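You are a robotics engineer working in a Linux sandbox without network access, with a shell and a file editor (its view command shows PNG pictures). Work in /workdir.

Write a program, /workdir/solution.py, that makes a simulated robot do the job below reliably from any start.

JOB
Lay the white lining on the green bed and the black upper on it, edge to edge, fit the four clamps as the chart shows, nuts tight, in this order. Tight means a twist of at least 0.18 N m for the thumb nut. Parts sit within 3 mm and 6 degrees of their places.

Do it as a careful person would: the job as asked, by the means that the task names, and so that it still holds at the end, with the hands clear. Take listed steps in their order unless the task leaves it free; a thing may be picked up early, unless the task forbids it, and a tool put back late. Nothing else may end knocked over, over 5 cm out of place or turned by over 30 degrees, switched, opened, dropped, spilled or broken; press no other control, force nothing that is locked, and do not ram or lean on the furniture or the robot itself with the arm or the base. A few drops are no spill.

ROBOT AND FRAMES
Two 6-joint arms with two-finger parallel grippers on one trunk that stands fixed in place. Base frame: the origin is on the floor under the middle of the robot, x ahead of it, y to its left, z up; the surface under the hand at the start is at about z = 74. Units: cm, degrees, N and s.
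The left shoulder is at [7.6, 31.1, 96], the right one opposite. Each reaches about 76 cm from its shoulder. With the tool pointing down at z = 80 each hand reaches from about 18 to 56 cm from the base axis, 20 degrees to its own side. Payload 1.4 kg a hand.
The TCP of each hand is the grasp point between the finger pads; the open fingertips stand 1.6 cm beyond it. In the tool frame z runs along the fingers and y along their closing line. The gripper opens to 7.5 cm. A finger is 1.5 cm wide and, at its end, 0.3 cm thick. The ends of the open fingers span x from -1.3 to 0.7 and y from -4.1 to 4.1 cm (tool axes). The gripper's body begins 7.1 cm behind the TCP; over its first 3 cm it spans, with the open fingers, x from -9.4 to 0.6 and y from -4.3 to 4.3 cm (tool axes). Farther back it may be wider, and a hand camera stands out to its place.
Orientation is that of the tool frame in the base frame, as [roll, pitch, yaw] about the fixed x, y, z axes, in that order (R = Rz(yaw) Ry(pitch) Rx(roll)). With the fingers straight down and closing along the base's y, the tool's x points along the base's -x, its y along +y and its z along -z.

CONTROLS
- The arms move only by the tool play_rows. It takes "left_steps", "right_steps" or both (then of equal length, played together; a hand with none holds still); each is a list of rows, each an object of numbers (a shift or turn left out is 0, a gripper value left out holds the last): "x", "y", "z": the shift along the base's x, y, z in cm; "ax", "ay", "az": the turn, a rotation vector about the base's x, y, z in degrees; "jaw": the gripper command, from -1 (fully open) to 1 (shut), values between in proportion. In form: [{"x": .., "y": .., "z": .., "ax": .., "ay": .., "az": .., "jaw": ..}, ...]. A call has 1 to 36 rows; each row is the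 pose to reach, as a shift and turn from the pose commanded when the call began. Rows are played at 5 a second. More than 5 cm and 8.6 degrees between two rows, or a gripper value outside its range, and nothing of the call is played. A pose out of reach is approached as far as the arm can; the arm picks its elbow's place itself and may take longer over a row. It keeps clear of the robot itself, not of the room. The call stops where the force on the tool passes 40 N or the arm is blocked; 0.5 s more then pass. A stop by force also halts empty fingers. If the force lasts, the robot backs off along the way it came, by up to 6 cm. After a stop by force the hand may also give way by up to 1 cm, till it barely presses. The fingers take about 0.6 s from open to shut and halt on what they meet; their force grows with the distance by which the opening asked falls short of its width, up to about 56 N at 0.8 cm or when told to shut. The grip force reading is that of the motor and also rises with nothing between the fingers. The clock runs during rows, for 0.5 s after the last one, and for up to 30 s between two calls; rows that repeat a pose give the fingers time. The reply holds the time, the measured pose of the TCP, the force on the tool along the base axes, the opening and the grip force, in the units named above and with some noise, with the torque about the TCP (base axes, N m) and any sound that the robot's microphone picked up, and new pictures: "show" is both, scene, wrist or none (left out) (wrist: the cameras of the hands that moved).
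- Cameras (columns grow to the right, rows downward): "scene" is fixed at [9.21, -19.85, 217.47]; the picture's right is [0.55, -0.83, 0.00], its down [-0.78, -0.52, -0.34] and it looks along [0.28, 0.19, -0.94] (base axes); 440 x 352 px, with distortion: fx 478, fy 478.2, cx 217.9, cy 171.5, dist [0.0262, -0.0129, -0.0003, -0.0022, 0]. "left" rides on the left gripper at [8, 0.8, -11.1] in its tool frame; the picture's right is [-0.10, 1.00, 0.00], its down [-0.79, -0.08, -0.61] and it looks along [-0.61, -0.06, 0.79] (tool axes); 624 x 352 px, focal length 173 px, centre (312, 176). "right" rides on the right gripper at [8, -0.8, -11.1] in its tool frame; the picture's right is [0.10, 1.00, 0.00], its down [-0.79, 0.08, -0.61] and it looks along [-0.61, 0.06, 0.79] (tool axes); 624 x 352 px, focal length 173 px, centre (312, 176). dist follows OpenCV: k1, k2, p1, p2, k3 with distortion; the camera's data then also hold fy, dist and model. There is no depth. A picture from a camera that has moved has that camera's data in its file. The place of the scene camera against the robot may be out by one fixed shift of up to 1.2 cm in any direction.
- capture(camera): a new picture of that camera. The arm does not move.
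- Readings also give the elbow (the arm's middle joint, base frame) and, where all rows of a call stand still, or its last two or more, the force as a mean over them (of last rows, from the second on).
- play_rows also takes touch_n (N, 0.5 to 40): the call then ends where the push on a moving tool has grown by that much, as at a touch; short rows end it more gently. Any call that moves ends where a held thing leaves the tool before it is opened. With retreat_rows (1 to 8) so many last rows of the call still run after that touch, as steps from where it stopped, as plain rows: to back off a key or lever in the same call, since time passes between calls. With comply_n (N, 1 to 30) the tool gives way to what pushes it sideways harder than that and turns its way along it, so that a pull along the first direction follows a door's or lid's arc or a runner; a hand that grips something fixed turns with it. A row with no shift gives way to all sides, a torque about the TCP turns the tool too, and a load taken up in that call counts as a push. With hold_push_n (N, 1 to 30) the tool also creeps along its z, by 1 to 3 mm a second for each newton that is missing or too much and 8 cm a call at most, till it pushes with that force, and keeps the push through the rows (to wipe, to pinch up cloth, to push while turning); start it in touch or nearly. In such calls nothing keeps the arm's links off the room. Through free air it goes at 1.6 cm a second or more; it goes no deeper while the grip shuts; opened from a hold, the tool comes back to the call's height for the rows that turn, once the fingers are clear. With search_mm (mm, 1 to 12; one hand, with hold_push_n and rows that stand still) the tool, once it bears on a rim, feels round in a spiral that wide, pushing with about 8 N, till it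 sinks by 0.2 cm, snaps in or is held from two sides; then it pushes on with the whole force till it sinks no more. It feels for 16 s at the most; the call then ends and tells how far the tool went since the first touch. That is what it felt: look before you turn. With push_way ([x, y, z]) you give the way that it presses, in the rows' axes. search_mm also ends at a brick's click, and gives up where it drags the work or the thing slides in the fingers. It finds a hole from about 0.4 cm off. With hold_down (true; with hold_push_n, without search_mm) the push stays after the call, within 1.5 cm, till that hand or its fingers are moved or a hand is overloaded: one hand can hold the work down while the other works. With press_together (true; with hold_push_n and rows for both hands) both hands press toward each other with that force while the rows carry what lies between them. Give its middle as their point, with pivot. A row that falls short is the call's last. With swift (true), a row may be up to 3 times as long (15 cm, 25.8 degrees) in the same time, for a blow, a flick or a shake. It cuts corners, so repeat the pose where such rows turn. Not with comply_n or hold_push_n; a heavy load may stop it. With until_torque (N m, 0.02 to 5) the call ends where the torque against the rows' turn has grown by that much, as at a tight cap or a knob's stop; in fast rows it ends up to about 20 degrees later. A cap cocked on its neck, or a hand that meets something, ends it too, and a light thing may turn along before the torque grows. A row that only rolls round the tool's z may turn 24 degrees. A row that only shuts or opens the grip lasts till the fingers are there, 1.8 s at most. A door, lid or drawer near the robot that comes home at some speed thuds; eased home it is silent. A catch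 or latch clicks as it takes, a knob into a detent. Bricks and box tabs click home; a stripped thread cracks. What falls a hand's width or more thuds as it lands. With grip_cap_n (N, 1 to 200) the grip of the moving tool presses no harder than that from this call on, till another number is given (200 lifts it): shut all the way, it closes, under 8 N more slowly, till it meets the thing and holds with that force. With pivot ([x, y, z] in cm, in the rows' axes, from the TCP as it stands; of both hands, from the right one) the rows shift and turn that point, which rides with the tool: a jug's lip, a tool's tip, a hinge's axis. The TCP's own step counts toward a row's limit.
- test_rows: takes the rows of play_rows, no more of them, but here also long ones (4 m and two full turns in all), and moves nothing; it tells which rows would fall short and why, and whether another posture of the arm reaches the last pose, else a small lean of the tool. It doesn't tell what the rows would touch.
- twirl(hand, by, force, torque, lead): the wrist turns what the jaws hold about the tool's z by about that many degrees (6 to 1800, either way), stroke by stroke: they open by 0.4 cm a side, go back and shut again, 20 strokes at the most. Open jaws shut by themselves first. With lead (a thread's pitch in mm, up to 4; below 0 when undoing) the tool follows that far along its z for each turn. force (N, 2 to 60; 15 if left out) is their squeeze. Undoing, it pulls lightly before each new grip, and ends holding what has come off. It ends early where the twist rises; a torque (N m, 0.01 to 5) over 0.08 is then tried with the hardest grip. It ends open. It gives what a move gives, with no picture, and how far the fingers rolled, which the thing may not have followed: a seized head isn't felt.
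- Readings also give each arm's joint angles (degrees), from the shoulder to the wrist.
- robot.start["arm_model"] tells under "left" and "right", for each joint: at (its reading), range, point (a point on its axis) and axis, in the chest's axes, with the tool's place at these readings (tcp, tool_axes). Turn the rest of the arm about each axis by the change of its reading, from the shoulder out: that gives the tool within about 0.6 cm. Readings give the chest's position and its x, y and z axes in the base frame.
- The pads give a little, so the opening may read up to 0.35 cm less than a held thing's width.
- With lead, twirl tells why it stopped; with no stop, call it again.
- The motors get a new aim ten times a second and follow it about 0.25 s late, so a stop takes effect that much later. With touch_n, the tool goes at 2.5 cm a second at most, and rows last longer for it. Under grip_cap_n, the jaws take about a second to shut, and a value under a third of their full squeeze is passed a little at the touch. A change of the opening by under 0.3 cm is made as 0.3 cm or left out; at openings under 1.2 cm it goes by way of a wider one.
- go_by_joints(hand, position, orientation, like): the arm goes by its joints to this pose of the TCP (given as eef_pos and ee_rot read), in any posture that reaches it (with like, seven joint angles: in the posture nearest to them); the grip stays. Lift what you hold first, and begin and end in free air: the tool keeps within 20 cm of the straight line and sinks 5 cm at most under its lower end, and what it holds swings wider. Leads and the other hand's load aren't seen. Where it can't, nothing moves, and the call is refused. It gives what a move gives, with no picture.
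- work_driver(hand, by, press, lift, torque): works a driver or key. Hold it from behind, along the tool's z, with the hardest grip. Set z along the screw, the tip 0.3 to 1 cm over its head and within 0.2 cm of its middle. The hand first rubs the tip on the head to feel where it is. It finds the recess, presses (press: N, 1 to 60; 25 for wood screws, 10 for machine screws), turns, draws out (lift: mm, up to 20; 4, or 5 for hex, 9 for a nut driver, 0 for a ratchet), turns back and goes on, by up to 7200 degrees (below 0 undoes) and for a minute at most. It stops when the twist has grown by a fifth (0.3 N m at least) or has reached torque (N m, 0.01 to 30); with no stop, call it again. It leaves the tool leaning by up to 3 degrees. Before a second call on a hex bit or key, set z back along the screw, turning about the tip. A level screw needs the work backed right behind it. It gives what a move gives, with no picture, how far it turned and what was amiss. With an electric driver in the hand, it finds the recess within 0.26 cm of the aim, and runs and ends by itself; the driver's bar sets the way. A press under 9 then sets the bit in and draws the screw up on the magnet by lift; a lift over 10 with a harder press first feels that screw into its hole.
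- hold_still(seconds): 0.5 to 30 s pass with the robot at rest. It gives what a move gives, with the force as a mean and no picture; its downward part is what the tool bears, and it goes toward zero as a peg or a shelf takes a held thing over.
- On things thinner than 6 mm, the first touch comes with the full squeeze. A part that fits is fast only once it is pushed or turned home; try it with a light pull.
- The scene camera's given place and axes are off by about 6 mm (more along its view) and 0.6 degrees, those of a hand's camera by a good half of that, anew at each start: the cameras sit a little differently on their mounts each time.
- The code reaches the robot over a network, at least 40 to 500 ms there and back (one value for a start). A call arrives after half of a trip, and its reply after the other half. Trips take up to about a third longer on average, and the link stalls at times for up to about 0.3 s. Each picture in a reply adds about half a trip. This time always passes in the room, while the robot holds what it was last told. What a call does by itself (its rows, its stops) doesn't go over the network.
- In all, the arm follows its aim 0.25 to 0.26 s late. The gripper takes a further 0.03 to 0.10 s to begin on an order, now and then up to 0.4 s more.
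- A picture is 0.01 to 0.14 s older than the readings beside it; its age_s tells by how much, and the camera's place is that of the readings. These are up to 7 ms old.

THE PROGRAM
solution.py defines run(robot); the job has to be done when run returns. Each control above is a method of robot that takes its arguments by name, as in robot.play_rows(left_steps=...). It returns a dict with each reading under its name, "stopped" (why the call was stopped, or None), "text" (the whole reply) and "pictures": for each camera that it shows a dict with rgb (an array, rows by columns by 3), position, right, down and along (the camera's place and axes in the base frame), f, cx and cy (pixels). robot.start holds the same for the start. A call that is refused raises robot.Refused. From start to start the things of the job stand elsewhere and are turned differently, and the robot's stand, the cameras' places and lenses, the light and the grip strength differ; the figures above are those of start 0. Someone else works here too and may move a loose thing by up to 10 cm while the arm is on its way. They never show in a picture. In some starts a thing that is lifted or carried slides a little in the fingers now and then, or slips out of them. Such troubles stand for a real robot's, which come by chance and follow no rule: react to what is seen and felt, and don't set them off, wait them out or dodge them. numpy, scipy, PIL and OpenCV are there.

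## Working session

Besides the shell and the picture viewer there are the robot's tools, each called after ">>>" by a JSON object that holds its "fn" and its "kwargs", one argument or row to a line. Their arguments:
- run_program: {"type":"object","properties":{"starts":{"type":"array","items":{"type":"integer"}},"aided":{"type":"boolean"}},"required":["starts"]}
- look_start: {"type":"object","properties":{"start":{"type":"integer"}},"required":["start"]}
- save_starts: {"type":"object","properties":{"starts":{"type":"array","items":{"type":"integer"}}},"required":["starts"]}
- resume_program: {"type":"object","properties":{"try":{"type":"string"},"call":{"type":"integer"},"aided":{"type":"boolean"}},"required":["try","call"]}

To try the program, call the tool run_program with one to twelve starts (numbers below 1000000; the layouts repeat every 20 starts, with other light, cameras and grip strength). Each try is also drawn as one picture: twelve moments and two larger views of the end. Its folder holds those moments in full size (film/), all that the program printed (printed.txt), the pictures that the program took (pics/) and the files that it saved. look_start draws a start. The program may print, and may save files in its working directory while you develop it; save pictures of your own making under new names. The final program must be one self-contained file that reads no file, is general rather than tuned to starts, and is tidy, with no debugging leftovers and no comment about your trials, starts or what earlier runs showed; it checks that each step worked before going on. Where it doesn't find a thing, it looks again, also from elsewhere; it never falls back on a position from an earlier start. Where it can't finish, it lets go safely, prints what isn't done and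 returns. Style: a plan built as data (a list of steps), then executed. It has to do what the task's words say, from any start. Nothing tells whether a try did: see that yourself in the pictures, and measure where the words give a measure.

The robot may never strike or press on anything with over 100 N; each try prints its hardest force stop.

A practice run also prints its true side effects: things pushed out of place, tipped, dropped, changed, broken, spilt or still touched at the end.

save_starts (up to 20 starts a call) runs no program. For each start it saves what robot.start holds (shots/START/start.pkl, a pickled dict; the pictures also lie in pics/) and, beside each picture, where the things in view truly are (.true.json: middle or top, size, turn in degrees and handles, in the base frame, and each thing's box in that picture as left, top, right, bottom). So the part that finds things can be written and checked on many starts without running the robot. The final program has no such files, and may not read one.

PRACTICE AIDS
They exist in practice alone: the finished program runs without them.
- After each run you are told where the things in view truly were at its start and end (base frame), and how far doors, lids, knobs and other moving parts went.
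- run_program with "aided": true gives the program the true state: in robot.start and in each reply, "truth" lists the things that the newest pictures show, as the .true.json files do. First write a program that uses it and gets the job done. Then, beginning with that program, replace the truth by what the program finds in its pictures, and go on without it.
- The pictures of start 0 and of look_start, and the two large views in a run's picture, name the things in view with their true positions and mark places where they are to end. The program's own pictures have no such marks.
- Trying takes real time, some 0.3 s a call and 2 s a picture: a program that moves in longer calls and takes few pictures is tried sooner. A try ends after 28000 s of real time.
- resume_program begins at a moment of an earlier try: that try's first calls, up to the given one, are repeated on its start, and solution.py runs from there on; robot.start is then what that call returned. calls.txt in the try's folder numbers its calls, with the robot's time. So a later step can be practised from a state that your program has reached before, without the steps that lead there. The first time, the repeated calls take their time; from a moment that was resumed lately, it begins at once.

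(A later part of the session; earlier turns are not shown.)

View /workdir/runs/078_start209/film.png

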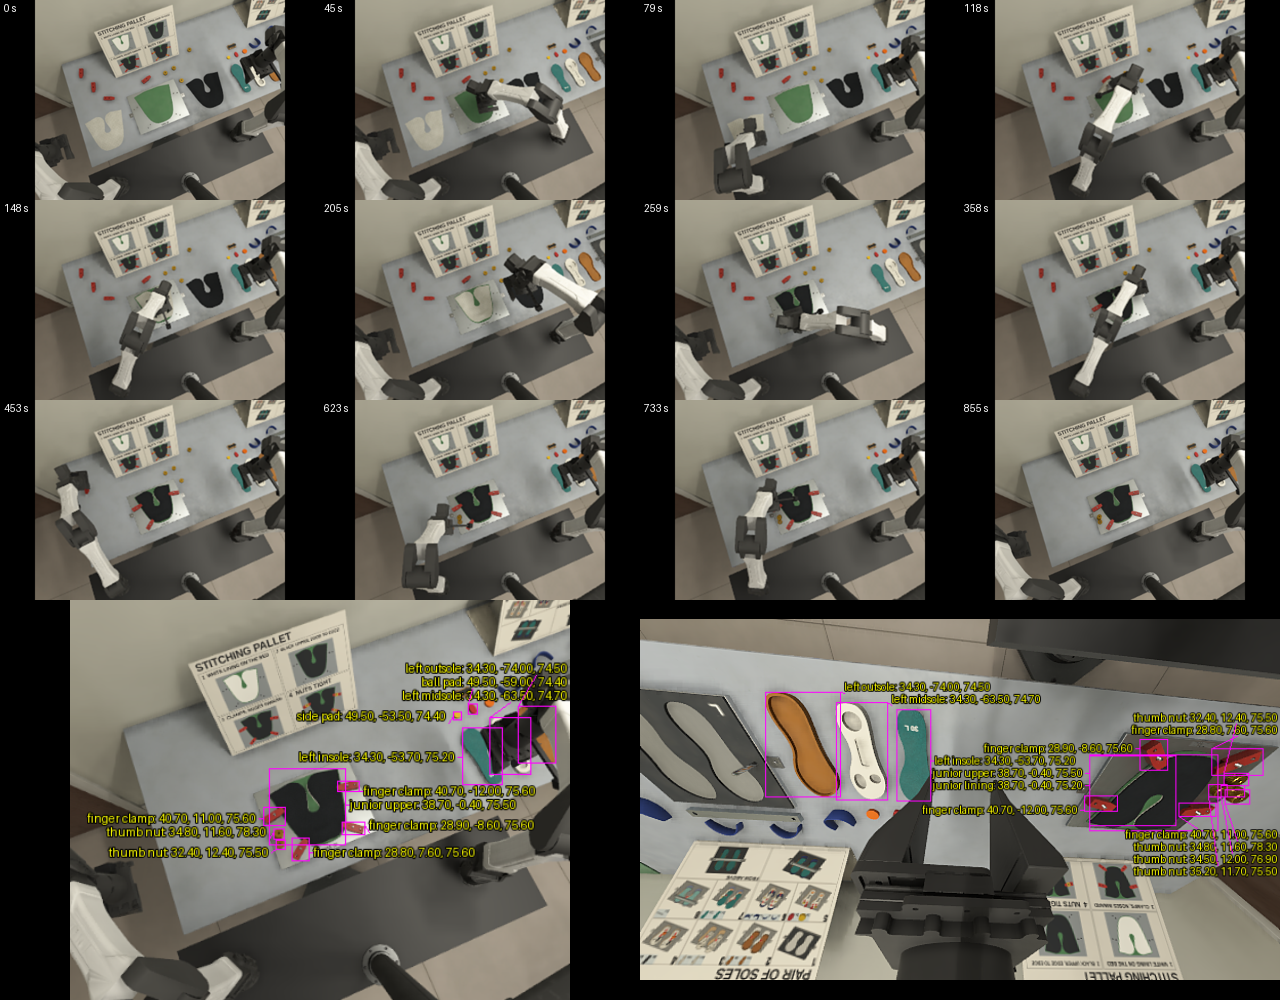

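```bash
cd /workdir; cat src/32_parts.py; cat src/75_fitter.py
```

```text
def solid_outline(solids, spacing=0.25):
    """The silhouette of convex solids that together make one thing."""
    def outline(eye):
        toward = unit(eye - solids[0].mean(0))
        first = unit(cross(np.array([0.31, 0.57, 0.02]), toward))
        plane = np.column_stack([first, cross(toward, first)])

        def seen(points):
            return 100 * (points - eye) @ plane / ((eye - points) @ toward)[:, None]
        rims = [solid[cv2.convexHull(seen(solid).astype(np.float32), returnPoints=False)[:, 0]]
                for solid in solids]
        found = []
        for rim in rims:
            sides = np.roll(rim, -1, 0) - rim
            counts = np.maximum(np.linalg.norm(sides, axis=1) / spacing, 1).astype(int)
            shares = np.concatenate([(np.arange(count) + 0.5) / count for count in counts])
            sides = np.repeat(sides, counts, 0)
            points = np.repeat(rim, counts, 0) + sides * shares[:, None]
            free = np.ones(len(points), bool)
            for other in rims:
                if other is not rim:
                    free &= depth_inside(seen(other), seen(points)) < (-0.02 if found else 0.02)
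            found.append(np.hstack([points, unit(sides)])[free])
        return np.hsplit(np.vstack(found), 2)
    return outline


def colour_mask(view, kind):
    red, green, blue = cv2.split(cv2.GaussianBlur(view.rgb, (0, 0), 0.7))
    if kind is CLAMP:
        return (red > 1.3 * green + 10) & (np.abs(green - blue) < 0.33 * (red - green))
    return (green > 1.3 * blue + 6) & (red > 1.03 * green) & (red < 1.7 * green)


class Patch:
    """A window on the pixels of one colour, for comparing them with a part's silhouette."""

    def __init__(self, view, kind, mask, low, high):
        self.view, self.kind = view, kind
        self.low = np.maximum(low, 0).astype(int)
        window = np.s_[self.low[1]:int(max(high[1], 1)), self.low[0]:int(max(high[0], 1))]
        self.free = view.hidden[window] == 0
        self.mask = mask[window] & self.free

    def compare(self, frame):
        """How well a part in this pose fits, and the shift in pixels to the colour near it."""
        shape = np.zeros(self.mask.shape, np.uint8)
        for solid in self.kind.solids:
            pixels = self.view.project(apply(frame, solid))[0] - self.low
            cv2.fillConvexPoly(shape, cv2.convexHull(np.round(pixels * 16).astype(np.int32)), 1,
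                               shift=4)
        whole = shape.sum()
        size = 2 * int(0.3 * np.sqrt(whole)) + 3
        near = self.mask & (cv2.dilate(shape, np.ones((size, size), np.uint8)) > 0)
        shape = (shape > 0) & self.free
        if not near.any() or shape.sum() < 0.3 * whole:
            return 0.0, np.zeros(2)
        shift = np.argwhere(near).mean(0) - np.argwhere(shape).mean(0)
        return (near & shape).sum() / (near | shape).sum(), shift[::-1]

    def settle(self, frame):
        """Slides a standing part onto the colour near it."""
        for _ in range(3):
            middle = apply(frame, [0, 0, self.kind.height / 2])
            pixel = self.view.project(middle)[0] + self.compare(frame)[1]
            frame = shifted(frame, np.nan_to_num(self.view.on_plane(pixel, middle[2]) - middle))
        return self.compare(frame)[0], frame


def hole_darkness(view, kind, frame):
    """How much darker than the face round them the part's holes look, 0 to 1; None if unseen."""
    darkness = []
    for mouth in frame @ kind.mouths:
        middle, ring = (view.project(apply(mouth, at_height(circle(radius, 8), 0)))[0]
                        for radius in (0.12, 0.7))
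        facing = mouth[:3, 2] @ unit(view.camera[:3, 3] - mouth[:3, 3])
        if facing > 0.3 and view.shows(middle).all():
            inner, outer = (view.sample(view.rgb, pixels)[:, 0] for pixels in (middle, ring))
            darkness.append(1 - inner.min() / max(np.median(outer), 1))
    return min(darkness, default=None)


class Part:
    """A clamp or a nut, with how well its outline and its holes were seen.

    Its beliefs tell how well each way of lying has fitted it over the views so far.
    """

    def __init__(self, kind, frame, match=1.0, holes=1.0):
        self.kind, self.frame, self.match, self.holes = kind, frame, match, holes
        self.beliefs = {kind.upright: 0.05}

    @property
    def position(self):
        return self.frame[:3, 3]

    @property
    def score(self):
        return self.match + np.clip(self.holes, 0, 0.4)

    @property
    def sure(self):
        return self.match > 0.7 and self.holes > 0.2

    def is_at(self, position, within):
        return np.hypot(*(self.position - position)[:2]) < within

    def in_plain_sight(self, view):
        pixels, depth = view.project(apply(self.frame, self.kind.corners))
        return (view.shows(pixels).all() and depth.min() > 3
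                and np.linalg.norm(self.position - view.camera[:3, 3]) < 30)


def fit_part(view, kind, frame, spread, reaches):
    """The part near this frame, as the picture shows it.

    One on its side may well show no hole; then its outline has to fit all the better.
    """
    body = Body(frame, solid_outline(kind.solids), kind.channel, spread)
    fit(view, [body], reaches, move_camera=False)
    match = body.matched / max(body.in_view, 0.4 * len(body.points))
    holes = hole_darkness(view, kind, body.frame)
    if holes is None:
        holes = match - 0.65 if abs(kind.roll) == 90 else 0
    return Part(kind, body.frame, match, holes)


def find_parts(view, kinds, floor):
    """For each thing in the picture that may be of these kinds, its readings, the best first.

    The kinds are all of one colour; floor gives a place's height.
    """
    mask = colour_mask(view, kinds[0])
    _, labels, boxes, middles = cv2.connectedComponentsWithStats(
        (mask & (view.hidden == 0)).astype(np.uint8))
    parts = []
    for label, kind in itertools.product(np.flatnonzero(boxes[1:, 4] > 25) + 1, kinds):
        middle = view.on_plane(middles[label], TABLE_Z + kind.height / 2)
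        if not np.linalg.norm(middle - view.camera[:3, 3]) < 60:
            continue
        pixels = view.project(apply(pose(middle), kind.corners))[0]
        usual = cv2.contourArea(cv2.convexHull(pixels.astype(np.float32)))
        if not 0.3 * usual < boxes[label, 4] < 4 * usual:
            continue
        seeds = [middles[label]]
        if boxes[label, 4] > 1.3 * usual:
            sizes, ways = np.linalg.eigh(np.cov(np.argwhere(labels == label)[:, ::-1].T))
            seeds += [seeds[0] + side * np.sqrt(sizes[1]) * ways[:, 1] for side in (1, -1)]
        border = np.sqrt(usual)
        patch = Patch(view, kind, mask, boxes[label, :2] - border,
                      boxes[label, :2] + boxes[label, 2:4] + border)
        z = floor(middle)
        for seed in np.nan_to_num(view.on_plane(np.array(seeds), z + kind.height / 2)):
            yaws = [0] if kind.round else np.arange(0, 180, 20) * DEG
            overlap, frame = max((patch.settle(flat_pose([*seed[:2], yaw], z)) for yaw in yaws),
                                 key=lambda found: found[0])
            if overlap > 0.5:
                turns = (0, np.pi) if kind.upright is CLAMP else (0,)
                parts += [fit_part(view, kind, patch.settle(frame @ flat_pose([0, 0, angle], 0))[1],
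                                   flat_spread(1.0, 0.3 * (not kind.round)),
                                   (max(border // 7, 3), 3, 2, 2))
                          for angle in turns]
    things = []
    for part in sorted(parts, key=lambda part: -part.score):
        readings = next((thing for thing in things if part.is_at(thing[0].position, 2.2)), None)
        if readings:
            readings.append(part)
        elif part.match > 0.55:
            things.append([part])
    return things


def likeliest(readings, view, known):
    """The reading of a thing that fits this view and the earlier ones; a near view counts more.

    A nut looks the same from both sides, so it is taken to face the way that it did.
    """
    share = 1 / (1 + np.sum((readings[0].position - view.camera[:3, 3]) ** 2) / 15 ** 2)
    beliefs = {kind: (1 - share) * old for kind, old in (known or readings[0]).beliefs.items()}
    best = {part.kind: part for part in reversed(readings)}
    for kind, part in best.items():
        beliefs[kind] = beliefs.get(kind, 0) + share * part.score
    part = best.get(max(beliefs, key=beliefs.get), known or readings[0])
    if known and known.kind is NUT_UPSIDE_DOWN and part.kind is NUT:
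        part.kind = NUT_UPSIDE_DOWN
    if known and known.kind is part.kind:
        if known.sure and not part.sure:
            part = known
        elif part.kind is NUT_ON_RIM and part.frame[:3, 0] @ known.frame[:3, 0] < 0:
            part.frame = part.frame @ flat_pose([0, 0, np.pi], 0)
    part.beliefs = beliefs
    return part


def find_chart(views, pallet):
    """The chart's frame, from its cream foot and sides against the table; None if unseen."""
    foot = [(np.array([0, y, 0]), CHART_FACE, np.array([-1, 0, 0])) for y in np.arange(-20, 21, 2)]
    sides = [(run * CHART_FACE + [0, side * CHART_HALF_WIDTH, 0], np.array([0, -side, 0]),
              np.array([0, side, 0])) for side in (1, -1) for run in np.arange(1, 7)]
    edge, inward, outward = map(np.array, zip(*foot, *sides))
    pairs = np.vstack([edge + 0.9 * inward, edge + 0.9 * outward])
    grid = np.mgrid[12:36:0.5, -30:30:0.7].reshape(2, -1).T
    places = apply(pallet, at_height(grid, TABLE_Z))
    best = (0.35, None)
    for yaw in place_of(pallet)[2] + np.arange(-24, 25, 2) * DEG:
        points = places[:, None] + pairs @ turn([0, 0, yaw]).T
        contrast = 0
        for view in views:
            pixels, depth = view.project(points)
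            warmth = np.where(view.shows(pixels) & (depth > 3),
                              view.sample(view.channels["steel"], pixels), np.nan)
            inner, outer = np.hsplit(warmth, 2)
            contrast += np.nan_to_num(np.clip((inner - outer) / 25, -1, 1)).mean(1) / len(views)
        if contrast.max() > best[0]:
            best = (contrast.max(), pose(places[contrast.argmax()], turn([0, 0, yaw])))
    return best[1]


# ---------------------------------------------------------------- fitting a clamp or a nut

MOVES, SEARCHES, OFFERS, TAPS, STROKES = 24, 6, 6, 8, 45
FULL_GRIP = 200
RUNNING_GAP, FREE_GAP = NUT.width - 0.55, NUT.width + 1.5
TIGHT = 0.18


def likeliest_spot(misses, reach):
    """Where best to aim beside a stud as it is seen, given the spots that were not in its reach."""
    spots = np.moveaxis(np.mgrid[-0.8:0.81:0.04, -0.8:0.81:0.04], 0, -1)
    chance = (1 + (spots ** 2).sum(-1) / 0.3 ** 2) ** -3
    for miss in misses:
        chance *= 1 - 0.75 * np.exp(-(np.linalg.norm(spots - miss, axis=-1) / reach) ** 4)
    return spots.reshape(-1, 2)[ndimage.gaussian_filter(chance, 3).argmax()]


class Fitter:
    """Takes a clamp or a nut off the table and fits it on one stud."""

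    kind = None

    def __init__(self, bench, index):
        self.bench, self.rig, self.index = bench, bench.rig, index
        self.planners = [Planner(bench, kind, index) for kind in [self.kind] + self.kind.fallen]
        self.planner = self.arm = self.grasp = self.held = self.origin = None
        self.misses = {arm: [] for arm in bench.arms}
        self.drifts = []

    @property
    def holds(self):
        return abs(self.arm.gap - self.grasp.width) < 0.45

    @property
    def frame(self):
        """The frame of the held part, at its foot."""
        return self.arm.tool @ self.held

    @property
    def height(self):
        return self.frame[2, 3]

    def recognise(self, view, known):
        """The known part with what the view adds to it; None if it is gone or lies another way."""
        self.bench.notice(view)
        return next((part for part in self.bench.loose
                     if part.kind is known.kind and part.is_at(known.position, 2.5)), None)

    def find_again(self, move):
        """Goes over the part and looks. Its frame for the grasp, or None if it isn't as planned."""
        arm, part, frame = self.arm, move.part, move.frame
        for height in (HOVER,) if part.sure else (10, HOVER):
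            tool = frame @ self.grasp.before
            back = arm.outward(tool[:3, 3]) * (HOVER - height) / 2
            self.bench.travel(arm, arm.eased(shifted(tool, height * UP + back)),
                              gap=self.grasp.gap, show="wrist")
            view = self.bench.look(arm)
            part = self.recognise(view, part)
            if part is None or not part.sure and height == HOVER:
                self.bench.forget(frame[:3, 3])
                return None
            seen = fit_part(view, part.kind, part.frame, flat_spread(1, 0.2), (6, 4, 3, 2))
            step = difference(seen.frame, frame) * [1, 1, 1, 0, 0, not part.kind.round]
            frame = nudged(frame, step)
            if (abs(step[5]) > 25 * DEG or seen.match < 0.5 and height == HOVER
                    or not self.planner.allows(arm, self.grasp, frame, part)):
                return None
        self.bench.loose.remove(part)
        return arm.tool @ inverse(view.tool) @ frame

    def see_held(self, view):
        """The held part's pose in the tool frame as the view shows it; None if it is askew."""
        world, view.camera = view.camera, self.grasp.tool @ view.mount
        frame = self.fit_held(view) if self.holds else None
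        view.camera = world
        return None if frame is None else inverse(self.grasp.tool) @ frame

    def take(self, move):
        """Picks the part up, fingertips on the floor, so that its height in the hand is known."""
        self.arm, self.grasp = arm, grasp = move.arm, move.grasp
        self.origin = self.find_again(move)
        if self.origin is None:
            return False
        tool = self.origin @ grasp.before
        self.rig.go(arm, shifted(tool, HOVER * UP), shifted(tool, 2.1 * UP), stride=1.5)
        self.rig.trim(arm, shifted(tool, 2.1 * UP), within=0.15, tries=2)
        self.rig.press(arm, tool, 1.5, stride=0.9)
        self.rig.stay(arm, hold=1, gap=0, grip_cap_n=FULL_GRIP,
                      show="wrist" if move.rest is None else "none")
        if not self.holds:
            self.let_go(grasp.gap)
            self.look_round()
            return False
        self.held = self.see_held(self.rig.view(arm)) if move.rest is None else None
        self.bench.held[arm] = move.part.kind, inverse(grasp.tool)
        self.rig.go(arm, shifted(tool, HOVER * UP), stride=1.5)
        return True

    def let_go(self, gap):
        self.bench.held.pop(self.arm, None)
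        self.rig.relax(self.arm, gap=gap)
        tool = self.arm.tool
        self.rig.go(self.arm, shifted(tool, 2 * UP), self.arm.eased(shifted(tool, HOVER * UP)),
                    stride=1.2, show="wrist")

    def look_round(self):
        self.bench.notice(self.bench.look(self.arm))

    def set_down(self, rest):
        tool, kind = rest @ self.grasp.tool, self.bench.held[self.arm][0]
        self.bench.travel(self.arm, shifted(tool, HOVER * UP))
        if self.holds:
            self.rig.press(self.arm, tool, 1.0, stride=0.9)
            self.let_go(self.grasp.gap)
            self.bench.loose.append(Part(kind.tipped, rest, match=0) if self.grasp.tips
                                    else Part(kind, rest))
            self.look_round()

    def rake(self, part):
        """Draws a part that no grasp reaches nearer, with the fingertips. Tells if it tried."""
        self.arm = arm = min(self.bench.arms, key=lambda arm: arm.radius(part.position))
        raking = self.planner.raking(arm, part)
        if raking is None:
            return False
        lookout = shifted(raking[0], 7 * UP - 4 * arm.outward(part.position))
        self.bench.travel(arm, arm.eased(lookout), gap=0, show="wrist")
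        view = self.bench.look(arm)
        seen = self.recognise(view, part)
        if seen is None or not seen.sure:
            self.bench.forget(part.position)
            return True
        raking = self.planner.raking(arm, seen, raking[2:])
        if raking is not None:
            first, last = (arm.tool @ inverse(view.tool) @ tool for tool in raking[:2])
            self.rig.go(arm, shifted(first, HOVER * UP), shifted(first, 2 * UP), stride=1.5)
            self.rig.press(arm, first, 2.5)
            stroke = difference(last, first)[:3]
            self.rig.play({arm: between(arm.aim, shifted(arm.aim, stroke), 0.7)})
            self.rig.relax(arm)
            self.rig.go(arm, shifted(arm.tool, 2 * UP + 0.7 * unit(-stroke)),
                        shifted(arm.tool, 7 * UP), stride=2, show="wrist")
            self.bench.loose.remove(seen)
            self.look_round()
        return True

    def offer(self, yaw):
        """Holds the part just over its stud. Gives its frame on the stud; None if it has slid."""
        arm = self.arm
        top = flat_pose([*self.bench.seat(self.index, 0)[:2, 3], yaw], STUD_TOP_Z)
        tool = shifted(top, 0.6 * UP) @ inverse(self.held)
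        if np.linalg.norm(difference(tool, arm.tool)[:2]) > 2:
            self.bench.travel(arm, shifted(tool, 1.4 * UP))
        else:
            self.rig.go(arm, shifted(arm.tool, (STUD_TOP_Z + 2 - self.height) * UP),
                        shifted(tool, 1.4 * UP), stride=1.2)
        self.rig.go(arm, tool, stride=0.5, hold=2, show="wrist")
        view = self.rig.view(arm)
        held = self.see_held(view)
        if held is None or np.linalg.norm(difference(held, self.held)[:3]) > 0.2:
            return None
        view.hide(apply(held, self.kind.corners), view.mount)
        self.bench.look(arm, view)
        return arm.tool @ inverse(view.tool) @ top

    def tap(self, top, spot):
        """Sets the part down at this spot beside the stud's top as seen; gives where it landed."""
        aim = spot - np.sum(self.drifts, 0) / (len(self.drifts) + 1)
        self.rig.tap(self.arm, shifted(top, [*aim, 0]), self.held)
        landed = difference(self.frame, top)[:2]
        self.drifts.append(landed - aim)
        return landed

    def lower(self, z, force):
        """Lowers the part straight down to this height, and tells whether it got there."""
        self.rig.press(self.arm, shifted(self.arm.tool, (z - self.height) * UP), force, 0.4)
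        return self.height < z + 0.3

    def twist(self, axis, angle, stride=7 * DEG, **options):
        """Turns the held part about the upright through this point, aiming for its height."""
        yaws = place_of(self.frame)[2] + np.linspace(0, angle, 2 + int(abs(angle) / stride))[1:]
        tools = [flat_pose([*axis[:2], yaw], axis[2]) @ inverse(self.held) for yaw in yaws]
        return self.rig.go(self.arm, *tools, pressing=True, **options)

    def carry_out(self, move):
        """Makes one move; tells whether the part is on its stud after it."""
        self.drifts = []
        taken = self.take(move)
        if taken and self.held is not None and self.mount():
            return True
        if not taken or move.rest is None:
            self.planner.note_failure(move)
        if taken and self.holds:
            self.set_down(self.planner.best_rest(self.arm, self.grasp)
                          if move.rest is None else move.rest)
        return False

    def recover(self, trouble):
        """Gets the hand free after a move that it couldn't finish."""
        print("Trying another way, as %s." % trouble)
        if self.arm in self.bench.held and self.holds:
            try:
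                self.set_down(self.planner.best_rest(self.arm, self.grasp))
            except Trouble:
                if self.arm in self.bench.held:
                    self.set_down(self.origin)

    def next_move(self):
        """A move of an upright part, or else of a fallen one; None if there is neither."""
        for self.planner in self.planners:
            move = self.planner.best_move()
            if move is not None:
                return move

    def search(self, attempt):
        self.bench.may_have_fallen.add(self.kind)
        self.bench.search(attempt)

    def bring(self):
        """Makes moves till a part is on the stud."""
        searches = 0
        for _ in range(MOVES):
            move = self.next_move()
            try:
                if move is not None and self.carry_out(move):
                    return
                parts = [part for part in self.bench.loose if part.kind.upright is self.kind]
                if move is None and not any(self.rake(part) for part in parts):
                    if searches == SEARCHES:
                        break
                    self.search(searches)
                    searches += 1
            except Trouble as trouble:
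                if move is not None:
                    self.planner.note_failure(move)
                self.recover(trouble)
            if self.bench.held.pop(self.arm, None):
                print("A %s has slipped out of the fingers." % self.kind.name)
                self.search(1)
        raise Trouble("no %s can be brought onto this stud" % self.kind.name)

    def run(self):
        self.bring()
        self.finish()
        self.bench.fitted.append((self.kind, self.index))


class ClampFitter(Fitter):
    """Sets a clamp over its stud and its pin, down onto the plate."""

    kind = CLAMP

    def fit_held(self, view):
        spread = np.array([0.7, 0.1, 0.01, 0, 0, 2 * DEG])
        part = max((fit_part(view, CLAMP, pose([x, 0, 0]), spread, (6, 4, 3, 2, 2))
                    for x in (0, -0.5, 0.5)), key=lambda part: part.match)
        return part.frame if part.match > 0.55 else None

    def find_stud(self, top):
        """Taps round the stud's top till the clamp sinks over it."""
        for _ in range(TAPS):
            landed = self.tap(top, likeliest_spot(self.misses[self.arm], 0.15))
            if self.height < top[2, 3] - 0.15:
                if self.lower(top[2, 3] - 0.75, 1.5):
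                    return True
                top = shifted(top, (self.height - top[2, 3]) * UP)
            self.misses[self.arm].append(landed)
        return False

    def find_pin(self, top):
        """Lowers the clamp on its stud, turning it to and fro if it comes down on the pin."""
        axis = self.frame[:3, 3]
        for angle in np.array([0, 2, -2, 4, -4, 7, -7]) * DEG:
            if angle:
                self.twist([*axis[:2], self.height - 0.3], angle - difference(self.frame, top)[5])
            if np.hypot(*difference(self.frame, top)[:2]) > 0.8:
                return False
            if self.lower(PLATE_Z, 3):
                return True
        return False

    def mount(self):
        for _ in range(OFFERS):
            top = self.offer(place_of(self.bench.seat(self.index, 0))[2])
            if top is None:
                return False
            if self.find_stud(top) and self.find_pin(top):
                return True
            self.rig.relax(self.arm)
        return False

    def finish(self):
        self.let_go(CLAMP.width + 1.5)


class NutFitter(Fitter):
    """Starts a nut on its stud, runs it down stroke by stroke, and tightens it."""

    kind = NUT
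    first = last = axis = None

    def fit_held(self, view):
        """Finds the nut's far rim; the jaws centre it sideways."""
        shifts, rim = np.outer(np.arange(-1, 1.01, 0.02), [1, 0, 0]), circle(1, 72)[np.r_[-8:9]]
        inner, outer = (view.sample(view.channels["brass"], view.project(
            shifts[:, None] + at_height(radius * rim, 1.34))[0]) for radius in (1.08, 1.32))
        contrast = (inner - outer).mean(1)
        return pose(shifts[contrast.argmax()]) if contrast.max() > 3 else None

    def mount(self):
        """Turns the nut onto the thread, till a light pull doesn't lift it.

        One that won't take after a fall is held to be upside down.
        """
        self.first, self.last, _ = self.planner.stroke(self.arm, self.grasp.tool)
        for _ in range(OFFERS):
            top = self.offer(self.first)
            if top is None:
                return False
            spot = likeliest_spot(self.misses[self.arm], 0.25)
            for attempt in range(TAPS):
                landed = self.tap(top, spot)
                if np.linalg.norm(landed - spot) < 0.12 + 0.015 * attempt:
                    break
            self.axis = top[:3, 3] + [*landed, 0]
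            self.twist(self.axis - 0.7 * UP, max(self.last - self.first, -110 * DEG))
            before = self.height
            self.rig.go(self.arm, shifted(self.arm.tool, 1.1 * UP), stride=0.5, pressing=True,
                        hold=2)
            if self.holds and self.height < before + 0.5:
                return True
            self.misses[self.arm].append(landed)
        if NUT in self.bench.may_have_fallen:
            self.bench.held[self.arm] = NUT_UPSIDE_DOWN, self.held
            self.misses[self.arm] = []
        return False

    def swing(self, yaw, gap, **options):
        """Sets the fingers to this gap, and swings the hand round the stud to this yaw."""
        arm, middle = self.arm, (self.first + self.last) / 2
        now = middle + wrapped(place_of(self.frame)[2] - middle)
        yaws = np.linspace(now, yaw, 2 + int(abs(yaw - now) / (20 * DEG)))[1:]
        tools = [flat_pose([*self.axis[:2], part], self.axis[2]) @ inverse(self.held)
                 for part in yaws]
        aims, runs = self.rig.route(arm, tools, 3.5, swift=True)
        arrived = self.rig.play({arm: [arm.aim] + aims}, gap=gap, swift=True, **options)
        if arrived and gap > NUT.width:
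            arm.infer_aim(runs)
        return arrived

    def tighten(self):
        """Turns the nut on in small steps with the full grip; tells whether it got tight."""
        self.swing(min(self.first, (self.first + self.last) / 2 + 50 * DEG), FREE_GAP)
        self.rig.stay(self.arm, hold=1, gap=0)
        firm = 0
        for _ in range(int(min(self.first - self.last, 110 * DEG) / (7 * DEG))):
            self.twist(self.axis, -6 * DEG, hold=2)
            firm += self.arm.moment[2] > 1.8 * TIGHT
            if self.arm.moment[2] > 2.7 * TIGHT or firm == 5:
                return True
        return False

    def finish(self):
        self.rig.relax(self.arm)
        for _ in range(STROKES):
            self.swing(self.first, FREE_GAP)
            ran = self.swing(self.last, RUNNING_GAP, until_torque=0.2)
            if not ran or self.arm.moment[2] > 1.5 * TIGHT:
                self.rig.relax(self.arm)
                if self.tighten():
                    self.let_go(FREE_GAP)
                    return
        self.let_go(FREE_GAP)
        raise Trouble("a nut doesn't get tight")
```

```bash
cd /workdir; cat src/50_bench.py; cat src/70_parts.py
```

```text
# ---------------------------------------------------------------- the bench

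# Places of the hand from the middle of its own shoulder line: x, y outward, z, yaw outward, pitch.
LOOKOUTS = [(30, 19, 96, 0, 0), (36, 19, 100, -30, 10), (28, 24, 100, -50, 15),
            (38, 30, 100, 30, 15)]
PARK = (27, 45, 96, 0, 0)
# The same in the pallet's frame.
PALLET_VIEWS = [(0, 10, 90, -10, 0), (-3, 8, 84, -80, 0), (3, 11, 82, -110, 0),
                (-4, -4, 84, -120, 15), (-9, 7, 82, -40, 0), (-6, -3, 83, 45, 15)]


def stance(arm, x, y, z, yaw, pitch):
    return tool_pose([x, arm.sign * y, z], arm.sign * yaw * DEG, pitch * DEG)


class Bench:
    """What is known of the things on the table, and the looks and ways that rest on it."""

    def __init__(self, rig):
        self.rig = rig
        self.arms = list(rig.arms.values())
        self.pallet = self.chart = None
        self.bare_spots = []
        self.laid = []
        self.loose = []
        self.fitted = []
        self.held = {}
        self.may_have_fallen = set()

    def seat(self, index, z):
        return self.pallet @ flat_pose(SEATS[index], z)

    def floor(self, point):
        """The height of what a part stands on at this place."""
        local = apply(inverse(self.pallet), point)
        for polygon, z in ((BED, BED_Z + 0.5), (PLATE, PLATE_Z)):
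            if depth_inside(polygon, [local])[0] > 0:
                return z
        return TABLE_Z

    def fitted_solids(self):
        return [apply(self.seat(index, PLATE_Z + CLAMP.height * (kind is NUT)), kind.corners)
                for kind, index in self.fitted]

    def obstacles(self, apart_from=None):
        """The convex things on the table, each as its corners."""
        solids = self.fitted_solids() + [apply(part.frame, part.kind.corners)
                                         for part in self.loose if part is not apart_from]
        if self.chart is not None:
            solids.append(apply(self.chart, CHART))
        if self.pallet is not None:
            solids += [apply(self.pallet, prism(polygon, TABLE_Z - 1, top)) for polygon, top in
                       ((PLATE, PLATE_Z), (BRACKETS, PLATE_Z), (BED, BED_Z + 0.65))]
            solids += [apply(self.seat(index, PLATE_Z), prism(circle(0.3, 8) - [x, 0], 0, top))
                       for index in range(len(SEATS))
                       for x, top in ((0, STUD_TOP_Z - PLATE_Z), (PIN_BEHIND_STUD, 1.7))]
        return solids

    def clearance(self, frames, points, apart_from=None, floors=None):
        """For each frame, how near these points of it come to anything; 3 or more counts as 3.

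        Given the floor that each frame stands on, only what rises above that floor counts.
        """
        world = points @ frames[:, :3, :3].transpose(0, 2, 1) + frames[:, None, :3, 3]
        gaps = np.full(world.shape[:2], 3.0)
        if floors is None:
            gaps, floors = np.minimum(gaps, world[..., 2] - TABLE_Z), np.zeros(len(frames))
        for solid in self.obstacles(apart_from):
            near = ((world > solid.min(0) - 3) & (world < solid.max(0) + 3)).all(-1)
            near[solid[:, 2].max() < floors + 0.3] = False
            if near.any():
                faces = spatial.ConvexHull(solid).equations
                outside = (world[near] @ faces[:, :3].T + faces[:, 3]).max(1)
                gaps[near] = np.minimum(gaps[near], outside)
        return gaps.min(1)

    def way(self, arm, goal, attempt=0):
        """Poses that lead to the goal through free air, by joints, drawn back where needed."""
        def drawn_back(tool):
            radius = np.clip(arm.radius(tool[:3, 3]), 28, 38)
            position = arm.points[0] + radius * arm.outward(tool[:3, 3])
            return tool_pose([*position[:2], TRUNK[2] + 3], yaw_of(tool))

        def backed_off(tool):
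            return shifted(tool, 4 * UP - 6 * arm.outward(tool[:3, 3]))

        start, points = arm.tool, hand_points(arm.gap)
        if arm in self.held:
            kind, held = self.held[arm]
            points = np.vstack([points, apply(held, kind.corners)])
        wanted = min(1.5, self.clearance(np.array([start, goal]), points).min() - 0.3)
        detours = [[], [shifted(start, 2 * UP), shifted(goal, 2 * UP)], [drawn_back(goal)],
                   [drawn_back(start)], [drawn_back(start), drawn_back(goal)]][2 * attempt:]
        ways = []
        for leaving, coming, detour in itertools.product(
                ([], [backed_off(start)]), ([], [backed_off(goal)]), detours):
            stops = np.array(leaving + detour + coming + [goal])
            joints = np.vstack([arm.joints, arm.postures(stops)])
            if not (arm.margin(joints[1:]) > DEG).all():
                continue
            poses = [arm.true_chain(between_joints)[0] for first, last in zip(joints, joints[1:])
                     for between_joints in np.linspace(
                         first, last, 2 + int(np.abs(last - first).max() / (7 * DEG)))[1:]]
            poses[-1] = goal
            close_set = [tool for first, last in zip([start] + poses, poses)
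                         for tool in between(first, last, 1.0)]
            room = self.clearance(np.array(close_set), points).min()
            if room > min(wanted, 0.5):
                flaws = max(wanted - room, 0), np.sum(~arm.reaches(np.array(poses), arm.gap, DEG))
                ways.append((flaws, poses))
                if not any(flaws):
                    break
        if not ways:
            raise Trouble("the %s arm finds no free way to %s" % (arm.side, goal[:3, 3].round()))
        return min(ways, key=lambda way: way[0])[1]

    def travel(self, arm, goal, **options):
        """Takes one hand to a goal, with the other out of its way."""
        goals = {arm: goal}
        for other in self.arms:
            park = stance(other, *PARK)
            if other is not arm and np.linalg.norm(difference(park, other.tool)[:3]) > 8:
                self.travel_both({other: park})
        self.travel_both(goals, **options)

    def travel_both(self, goals, **options):
        for attempt in range(3):
            if self.rig.go_both({arm: self.way(arm, goal, attempt) for arm, goal in goals.items()},
                                stride=4.5, **options):
                return
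        raise Trouble("a hand is stopped on its way")

    def landmarks(self, covered):
        return [Body(self.pallet @ pose(BED_Z * UP), BED_OUTLINE, "green",
                     check=green_beside(-1) if covered else None),
                Body(self.pallet @ pose(PLATE_Z * UP), PLATE_OUTLINE, "steel")]

    def look(self, arm, view=None, covered=False, pressing=False):
        """A view from where the hand is. What it shows of the pallet calibrates a free arm."""
        view = view or self.rig.view(arm)
        if self.chart is not None:
            view.hide(apply(self.chart, CHART))
        if pressing:
            view.covariance = view.covariance + np.diag([0.15 ** 2] * 3 + [(0.4 * DEG) ** 2] * 3)
        marks = self.landmarks(covered or bool(self.laid))
        expected = view.camera, view.covariance
        if len(arm.sightings) < 3:
            fit(view, marks[:1], (10, 6, 4))
            view.covariance = expected[1]
        seen, information = fit(view, marks, (4, 3, 2.5))
        matched = sum(mark.matched for mark in marks)
        if matched <= max(15, 0.6 * sum(mark.good.sum() for mark in marks)):
            view.camera, view.covariance = expected
        elif not pressing:
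            arm.sightings.append((arm.joints, arm.play, seen, information))
            arm.calibrate()
        return view

    def sight_bed(self, arm):
        """The view from here and the bed's pose in it, by the arm's own readings; or None."""
        self.rig.see_fingers(arm, self.rig.view(arm))
        view = self.rig.view(arm)
        place = find_flat(view, view.tint("green"), BED, BED_Z, view.tool[:2, 3], 40)
        if place is not None:
            bed = Body(flat_pose(place, BED_Z), BED_OUTLINE, "green",
                       np.r_[3, 3, 2, 5 * DEG, 5 * DEG, 10 * DEG])
            fit(view, [bed], (12, 8, 5, 3), move_camera=False)
            if bed.match > 0.7 and bed.matched > 50:
                return view, bed.frame

    def find_pallet(self):
        """Finds the pallet with both hands. From then on all poses are as the pallet has them."""
        for lookout in LOOKOUTS:
            self.travel_both({arm: stance(arm, *lookout) for arm in self.arms},
                             gap=FULL_GAP, show="wrist")
            sights = {arm: self.sight_bed(arm) for arm in self.arms}
            if all(sights.values()):
                break
        else:
            raise Trouble("the pallet isn't in sight")
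        first, second = (bed for _, bed in sights.values())
        self.pallet = flat_pose(place_of(nudged(first, difference(second, first) / 2)), 0)
        for arm, (view, bed) in sights.items():
            view.camera = self.pallet @ pose(BED_Z * UP) @ inverse(bed) @ view.camera
            self.look(arm, view)

    def calibrate(self, side):
        """Looks at the bare pallet from postures like those of the work to come."""
        arm = self.rig.arms[side]
        for view in PALLET_VIEWS:
            goal = arm.eased(self.pallet @ stance(arm, *view))
            self.travel(arm, goal, gap=FULL_GAP, show="wrist")
            if len(arm.finger_sightings) < 4:
                self.rig.see_fingers(arm, self.rig.view(arm))
            self.look(arm)
        if len(arm.sightings) < 4:
            raise Trouble("the %s hand doesn't see the pallet clearly" % arm.side)

    def overlook(self, attempt=0):
        """A view of the far half of the table from each hand; each attempt from another place."""
        aside, yaw = [(25, 0), (32, 15), (18, -15)][attempt % 3]
        self.travel_both({arm: arm.eased(shifted(stance(arm, 42, aside, 97, yaw, 25),
                                                 [0, self.pallet[1, 3], 0]))
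                          for arm in self.arms}, gap=FULL_GAP, show="wrist")
        return [self.look(arm) for arm in self.arms]

    def find_chart(self):
        for attempt in range(3):
            self.chart = find_chart(self.overlook(attempt), self.pallet)
            if self.chart is not None:
                return
        raise Trouble("the chart isn't in sight")

    def notice(self, view):
        """Brings the list of loose parts up to date with what this view shows."""
        for solid in self.fitted_solids():
            view.hide(solid)
        unseen, found = self.loose[:], []
        for kind, fallen in ((CLAMP, CLAMP.fallen), (NUT, [NUT_ON_RIM])):
            kinds = [kind] + fallen * (kind in self.may_have_fallen)
            for readings in find_parts(view, kinds, self.floor):
                twins = [part for part in unseen
                         if part.kind.upright is kind and part.is_at(readings[0].position, 2.5)]
                unseen = [part for part in unseen if part not in twins]
                part = likeliest(readings, view, twins[0] if twins else None)
                if part.sure or not any(part.is_at(spot, 3) for spot in self.bare_spots):
                    found.append(part)
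        self.loose = found + [part for part in unseen if not part.in_plain_sight(view)]

    def forget(self, position):
        """Notes that what looked like a part from afar is none."""
        self.bare_spots.append(position)
        self.loose = [part for part in self.loose if part.sure or not part.is_at(position, 3)]

    def search(self, attempt):
        """Looks over the far and the near half of the table for loose parts."""
        for view in self.overlook(attempt):
            self.notice(view)
        if attempt:
            self.bare_spots = []
            lookout = LOOKOUTS[attempt % len(LOOKOUTS)]
            self.travel_both({arm: stance(arm, *lookout) for arm in self.arms}, show="wrist")
            for arm in self.arms:
                self.notice(self.look(arm))

    def stand_clear(self):
        """Sets down whatever a hand still holds, and takes both hands away from the work."""
        for arm in self.arms:
            try:
                if arm.grip > 5 and arm.gap > 0.15:
                    below = shifted(arm.aim, (TABLE_Z + TIP - arm.tool[2, 3]) * UP)
                    self.rig.play({arm: between(arm.aim, below, 1.0)}, touch_n=8)
                    self.rig.relax(arm, gap=arm.gap + 2)
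                if arm.tool[2, 3] < STUD_TOP_Z + 4:
                    self.rig.play({arm: between(arm.aim, shifted(arm.aim, 4 * UP), 1.0)})
                self.travel_both({arm: stance(arm, *PARK)})
            except (Trouble, self.rig.robot.Refused) as trouble:
                print("The %s hand stays where it is, as %s." % (arm.side, trouble))


# ---------------------------------------------------------------- ways to move a clamp or a nut

HOVER = 3.5
TURNS = np.array([flat_pose([0, 0, yaw], 0) for yaw in np.arange(0, 360, 15) * DEG])
# Where a part may be set down to be taken anew, in the pallet's frame.
REST_PLACES = [(x, side * y) for side in (1, -1)
               for x, y in ((-3.3, 12.2), (-6, 21.5), (5, 22), (-3, 29), (6, 31))]
SHORTEST_STROKE, LONGEST_STROKE = 60 * DEG, 210 * DEG
RELAY_COST = 8.0
RAKED_RADIUS = 51.0
PITCHES = (-20, -10, 0, 8, 15, 22, 30, 37, 44)


class Grasp:
    """The tool's pose in a part's frame, with the fingertips on the floor beside the part.

    With a skew, the hand comes in turned by that much and the part swings round as it shuts.
    With a tip, it sets the part down pitched by that much more, so that it topples over.
    Only an exact grasp is good for setting the part on its stud.
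    """

    def __init__(self, width, yaw, pitch, x=0.0, skew=0, tip=0, exact=False):
        def on_floor(turned, pitched):
            tool = tool_pose([x, 0, 0], turned * DEG, pitched * DEG) @ pose([0, 0, -0.85])
            return shifted(tool, -UP * (apply(tool, FINGER)[:, 2].min() + 0.07))

        self.before, self.tool = on_floor(yaw + skew, pitch), on_floor(yaw, pitch + tip)
        self.width, self.tips, self.exact = width, tip != 0, exact
        self.gap = min(width + 2.3 + abs(skew) / 15, FULL_GAP)
        self.cost = (pitch / 28) ** 2 + (skew / 25) ** 2 + 2 * (width > 5)


def grasps_for(kind):
    """Grasps across a part and along it; the latter roll a fallen part toward upright."""
    if kind is NUT:
        return [Grasp(NUT.width, 0, pitch, exact=0 <= pitch <= 15) for pitch in PITCHES]
    body, middle = (-0.8, -0.1) if kind.upright is CLAMP else (0, 0)
    grasps = [Grasp(kind.width, yaw, pitch, body, skew,
                    exact=kind is CLAMP and pitch <= 30 and not skew)
              for yaw in (0, 180) for pitch in PITCHES for skew in (0, -15, 15, -30, 30)
              if pitch >= 30 or not skew]
    grasps += [Grasp(kind.length, yaw, pitch, middle)
               for yaw in (-90, 90) for pitch in PITCHES if pitch < 30]
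    tip = np.arctan2(kind.width, kind.height) / DEG + 14
    return grasps + [Grasp(kind.length, yaw, pitch, middle, tip=way * tip)
                     for yaw in (-90, 90) for pitch in PITCHES for way in (-1, 1)
                     if -32 < pitch + way * tip < 49 and way * yaw * kind.roll < 0]


class Move:
    """A part, the arm and the grasp to take it with, and where it rests if not on its stud."""

    def __init__(self, cost, arm, part, frame, grasp, rest):
        self.cost, self.arm, self.part, self.frame = cost, arm, part, frame
        self.grasp, self.rest = grasp, rest


class Planner:
    """Weighs the ways to bring a part to a stud: at once, or set down and taken anew."""

    def __init__(self, bench, kind, index):
        self.bench, self.kind, self.index, self.grasps = bench, kind, index, grasps_for(kind)
        self.hands = np.array([hand_points(grasp.gap) for grasp in self.grasps])
        self.failures = {arm: np.zeros(len(self.grasps)) for arm in bench.arms}

    def note_failure(self, move):
        self.failures[move.arm][self.grasps.index(move.grasp)] += 1

    def costs(self, arm, frames, taking, part=None):
        """What each grasp costs on a part in each of the frames, to take it or to set it down."""
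        tools = frames[:, None] @ [grasp.before if taking else grasp.tool for grasp in self.grasps]
        costs = np.maximum(arm.strain(tools), arm.strain(pose(HOVER * UP) @ tools))
        rows, columns = np.nonzero(np.isfinite(costs))
        room = self.bench.clearance(tools[rows, columns], self.hands[columns], part,
                                    frames[rows, 2, 3])
        costs[rows, columns] += np.where(room > 0.5, 2 * np.maximum(1.5 - room, 0), np.inf)
        return costs + taking * (self.failures[arm] ** 2 + [grasp.cost for grasp in self.grasps])

    def allows(self, arm, grasp, frame, part):
        return np.isfinite(self.costs(arm, frame[None], True, part)[0, self.grasps.index(grasp)])

    def stroke(self, arm, tool):
        """The nut's yaws between which the arm can turn it, greater first, and the strain of it."""
        seat = self.bench.seat(self.index, STUD_TOP_Z)
        yaws = arm.bearing(seat[:3, 3]) + np.arange(110, -111, -5) * DEG
        tools = np.array([flat_pose([*seat[:2, 3], yaw], seat[2, 3]) for yaw in yaws]) @ tool
        strain = arm.strain(tools)
        good = (strain < 0.9) & arm.reaches(pose(2 * UP) @ tools) & arm.reaches(pose(-UP) @ tools)
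        labels = ndimage.label(good)[0]
        run = good & (labels == np.bincount(labels, good).argmax())
        if run.sum() * 5 * DEG <= SHORTEST_STROKE:
            return 0, -SHORTEST_STROKE, np.inf
        return yaws[run][0], max(yaws[run][-1], yaws[run][0] - LONGEST_STROKE), strain[run].mean()

    def seat_costs(self, arm):
        """What it costs with each grasp to set the part on its stud."""
        if self.kind is NUT:
            first, last, strain = np.array([self.stroke(arm, grasp.tool)
                                            for grasp in self.grasps]).T
            costs = 12 * (LONGEST_STROKE / (first - last) - 1 + strain)
        else:
            costs = 3 * self.costs(arm, self.bench.seat(self.index, PLATE_Z)[None], False)[0]
        return costs + [grasp.cost if grasp.exact else np.inf for grasp in self.grasps]

    def rests(self):
        """The frames in which a part can rest, and for each arm what each grasp costs there.

        That includes the cost of taking it on from there, by a second rest if need be. For a
        fallen part the way ends where it is tipped over.
        """
        places = apply(self.bench.pallet, at_height(REST_PLACES, 0))
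        frames = np.array([pose([*place[:2], self.bench.floor(place)]) @ TURNS for place in places])
        frames = frames.reshape(-1, 4, 4)
        room = self.bench.clearance(frames, self.kind.corners, None, frames[:, 2, 3])
        crowding = np.where(room > 0.7, np.maximum(2 - room, 0), np.inf)[:, None]
        arms = self.bench.arms
        taking = {arm: self.costs(arm, frames, True) for arm in arms}
        setting = {arm: self.costs(arm, frames, False) + crowding for arm in arms}
        ahead = seat = {arm: self.seat_costs(arm) for arm in arms}
        for _ in range(2):
            onward = np.min([(taking[arm] + ahead[arm]).min(1) for arm in arms], 0)
            if self.kind.round:
                onward = onward.reshape(len(places), -1).min(1).repeat(len(TURNS))
            onward = np.where([grasp.tips for grasp in self.grasps], 0, onward[:, None])
            costs = {arm: RELAY_COST + setting[arm] + onward for arm in arms}
            ahead = {arm: np.minimum(seat[arm], costs[arm].min(0)) for arm in arms}
        return frames, costs

    def best_move(self):
        """The cheapest next move of any known part; None if there is none."""
        parts = [part for part in self.bench.loose if part.kind is self.kind]
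        if not parts:
            return None
        rests, rest_costs = self.rests()
        moves = []
        for arm in self.bench.arms:
            ahead = np.vstack([self.seat_costs(arm), rest_costs[arm]])
            for part in parts:
                frames = part.frame @ (TURNS if self.kind.round else TURNS[:1])
                costs = self.costs(arm, frames, True, part) + ahead.min(0)
                turned, grasp = np.unravel_index(costs.argmin(), costs.shape)
                rest = ahead[:, grasp].argmin()
                far = np.linalg.norm((part.position - self.bench.pallet[:3, 3])[:2]) / 30
                moves.append(Move(costs.min() + far + 2 * (not part.sure), arm, part,
                                  frames[turned], self.grasps[grasp],
                                  rests[rest - 1] if rest else None))
        return min((move for move in moves if np.isfinite(move.cost)),
                   key=lambda move: move.cost, default=None)

    def raking(self, arm, part, rolls=np.arange(-105, 106, 15) * DEG):
        """The tool with its shut fingertips behind the part, or else on it, to draw it nearer.

        Also gives where it ends, and its roll; gives None if that can't be done.
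        """
        middle = apply(part.frame, [-0.5 * (part.kind.upright is CLAMP), 0, 0.9])
        outward, hand = arm.outward(middle), hand_points(0)
        along, across = np.abs(outward @ part.frame[:3, :2])
        edge = 0.5 / max(along / part.kind.length, across / part.kind.width)
        stroke = np.clip(arm.radius(middle) - RAKED_RADIUS, 5, 12) * outward
        choices = np.array([(roll, lean) for roll in rolls for lean in np.arange(0, 59, 2) * DEG])
        for beyond in (edge + 1, edge + 0.3, 0.4):
            tools = np.array([arm.leaned(tool_pose(middle + beyond * outward,
                                                   arm.bearing(middle) + roll), lean)
                              for roll, lean in choices]) @ inverse(FINGERTIPS)
            ways = [pose(shift) @ tools
                    for shift in (0.4 * outward, HOVER * UP, -stroke / 2, -stroke)]
            room = np.min([arm.reaches(way, 0) * self.bench.clearance(
                way, hand[hand[:, 2] < -1.5], part) for way in ways], 0)
            if room.max() > 1:
                best = np.where(room > 1, np.minimum(room, 2) - 3 * choices[:, 1], -9).argmax()
                return tools[best], shifted(tools[best], -stroke), choices[best, 0]

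    def best_rest(self, arm, grasp):
        rests, costs = self.rests()
        costs = costs[arm][:, self.grasps.index(grasp)]
        if not np.isfinite(costs.min()):
            raise Trouble("there is no room to set the %s down" % self.kind.name)
        return rests[costs.argmin()]
```

```bash
cd /workdir; sed -n 165,260p runs/078_start209/calls.txt | cut -c1-110
```

```text
165 411.4 s play_rows
166 413.2 s play_rows
167 415.9 s play_rows
168 417.6 s play_rows
169 419.9 s play_rows
170 421.1 s play_rows
171 422.6 s play_rows
172 424.4 s play_rows
173 431.7 s play_rows
174 434.0 s play_rows
175 437.0 s play_rows
176 441.5 s play_rows
177 443.9 s play_rows
178 445.9 s play_rows
179 453.0 s play_rows
180 454.7 s play_rows
181 455.7 s play_rows
182 457.9 s play_rows
183 459.7 s play_rows
184 461.8 s play_rows
185 466.4 s play_rows
186 468.3 s play_rows
187 471.1 s play_rows
188 472.9 s play_rows
189 475.6 s play_rows
190 477.2 s play_rows
191 478.7 s play_rows
192 480.6 s play_rows
193 487.0 s play_rows
194 490.8 s play_rows
195 492.5 s play_rows
196 493.6 s play_rows
197 495.4 s play_rows
198 496.9 s play_rows
199 498.5 s play_rows
200 502.0 s play_rows
201 504.1 s play_rows
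202 505.5 s play_rows
203 507.0 s play_rows
204 508.8 s play_rows
205 515.3 s play_rows
206 520.4 s play_rows
207 525.9 s play_rows
208 530.3 s play_rows
209 532.0 s play_rows
210 533.8 s play_rows
211 535.2 s play_rows
212 536.9 s play_rows
213 541.2 s play_rows
214 543.4 s play_rows
215 545.3 s play_rows
216 546.7 s play_rows
217 548.6 s play_rows
218 552.6 s play_rows
219 554.3 s play_rows
220 555.4 s play_rows
221 557.2 s play_rows
222 558.7 s play_rows
223 560.4 s play_rows
224 564.2 s play_rows
225 566.3 s play_rows
226 568.6 s play_rows
227 570.0 s play_rows
228 571.9 s play_rows
229 577.1 s play_rows
230 578.7 s play_rows
231 579.8 s play_rows
232 580.8 s play_rows
233 582.9 s play_rows
234 584.5 s play_rows
235 586.4 s play_rows
236 591.1 s play_rows
237 593.4 s play_rows
238 595.2 s play_rows
239 596.6 s play_rows
240 598.5 s play_rows
241 603.0 s play_rows
242 605.3 s play_rows
243 608.3 s play_rows
244 611.8 s play_rows
245 616.0 s play_rows
246 617.7 s play_rows
247 619.6 s play_rows
248 621.2 s play_rows
249 623.0 s play_rows
250 625.3 s play_rows
251 627.1 s play_rows
252 629.8 s play_rows
253 634.0 s play_rows
254 635.9 s play_rows
255 640.5 s play_rows
256 642.4 s play_rows
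257 645.0 s play_rows
258 647.5 s play_rows
259 650.0 s play_rows
260 652.4 s play_rows
```

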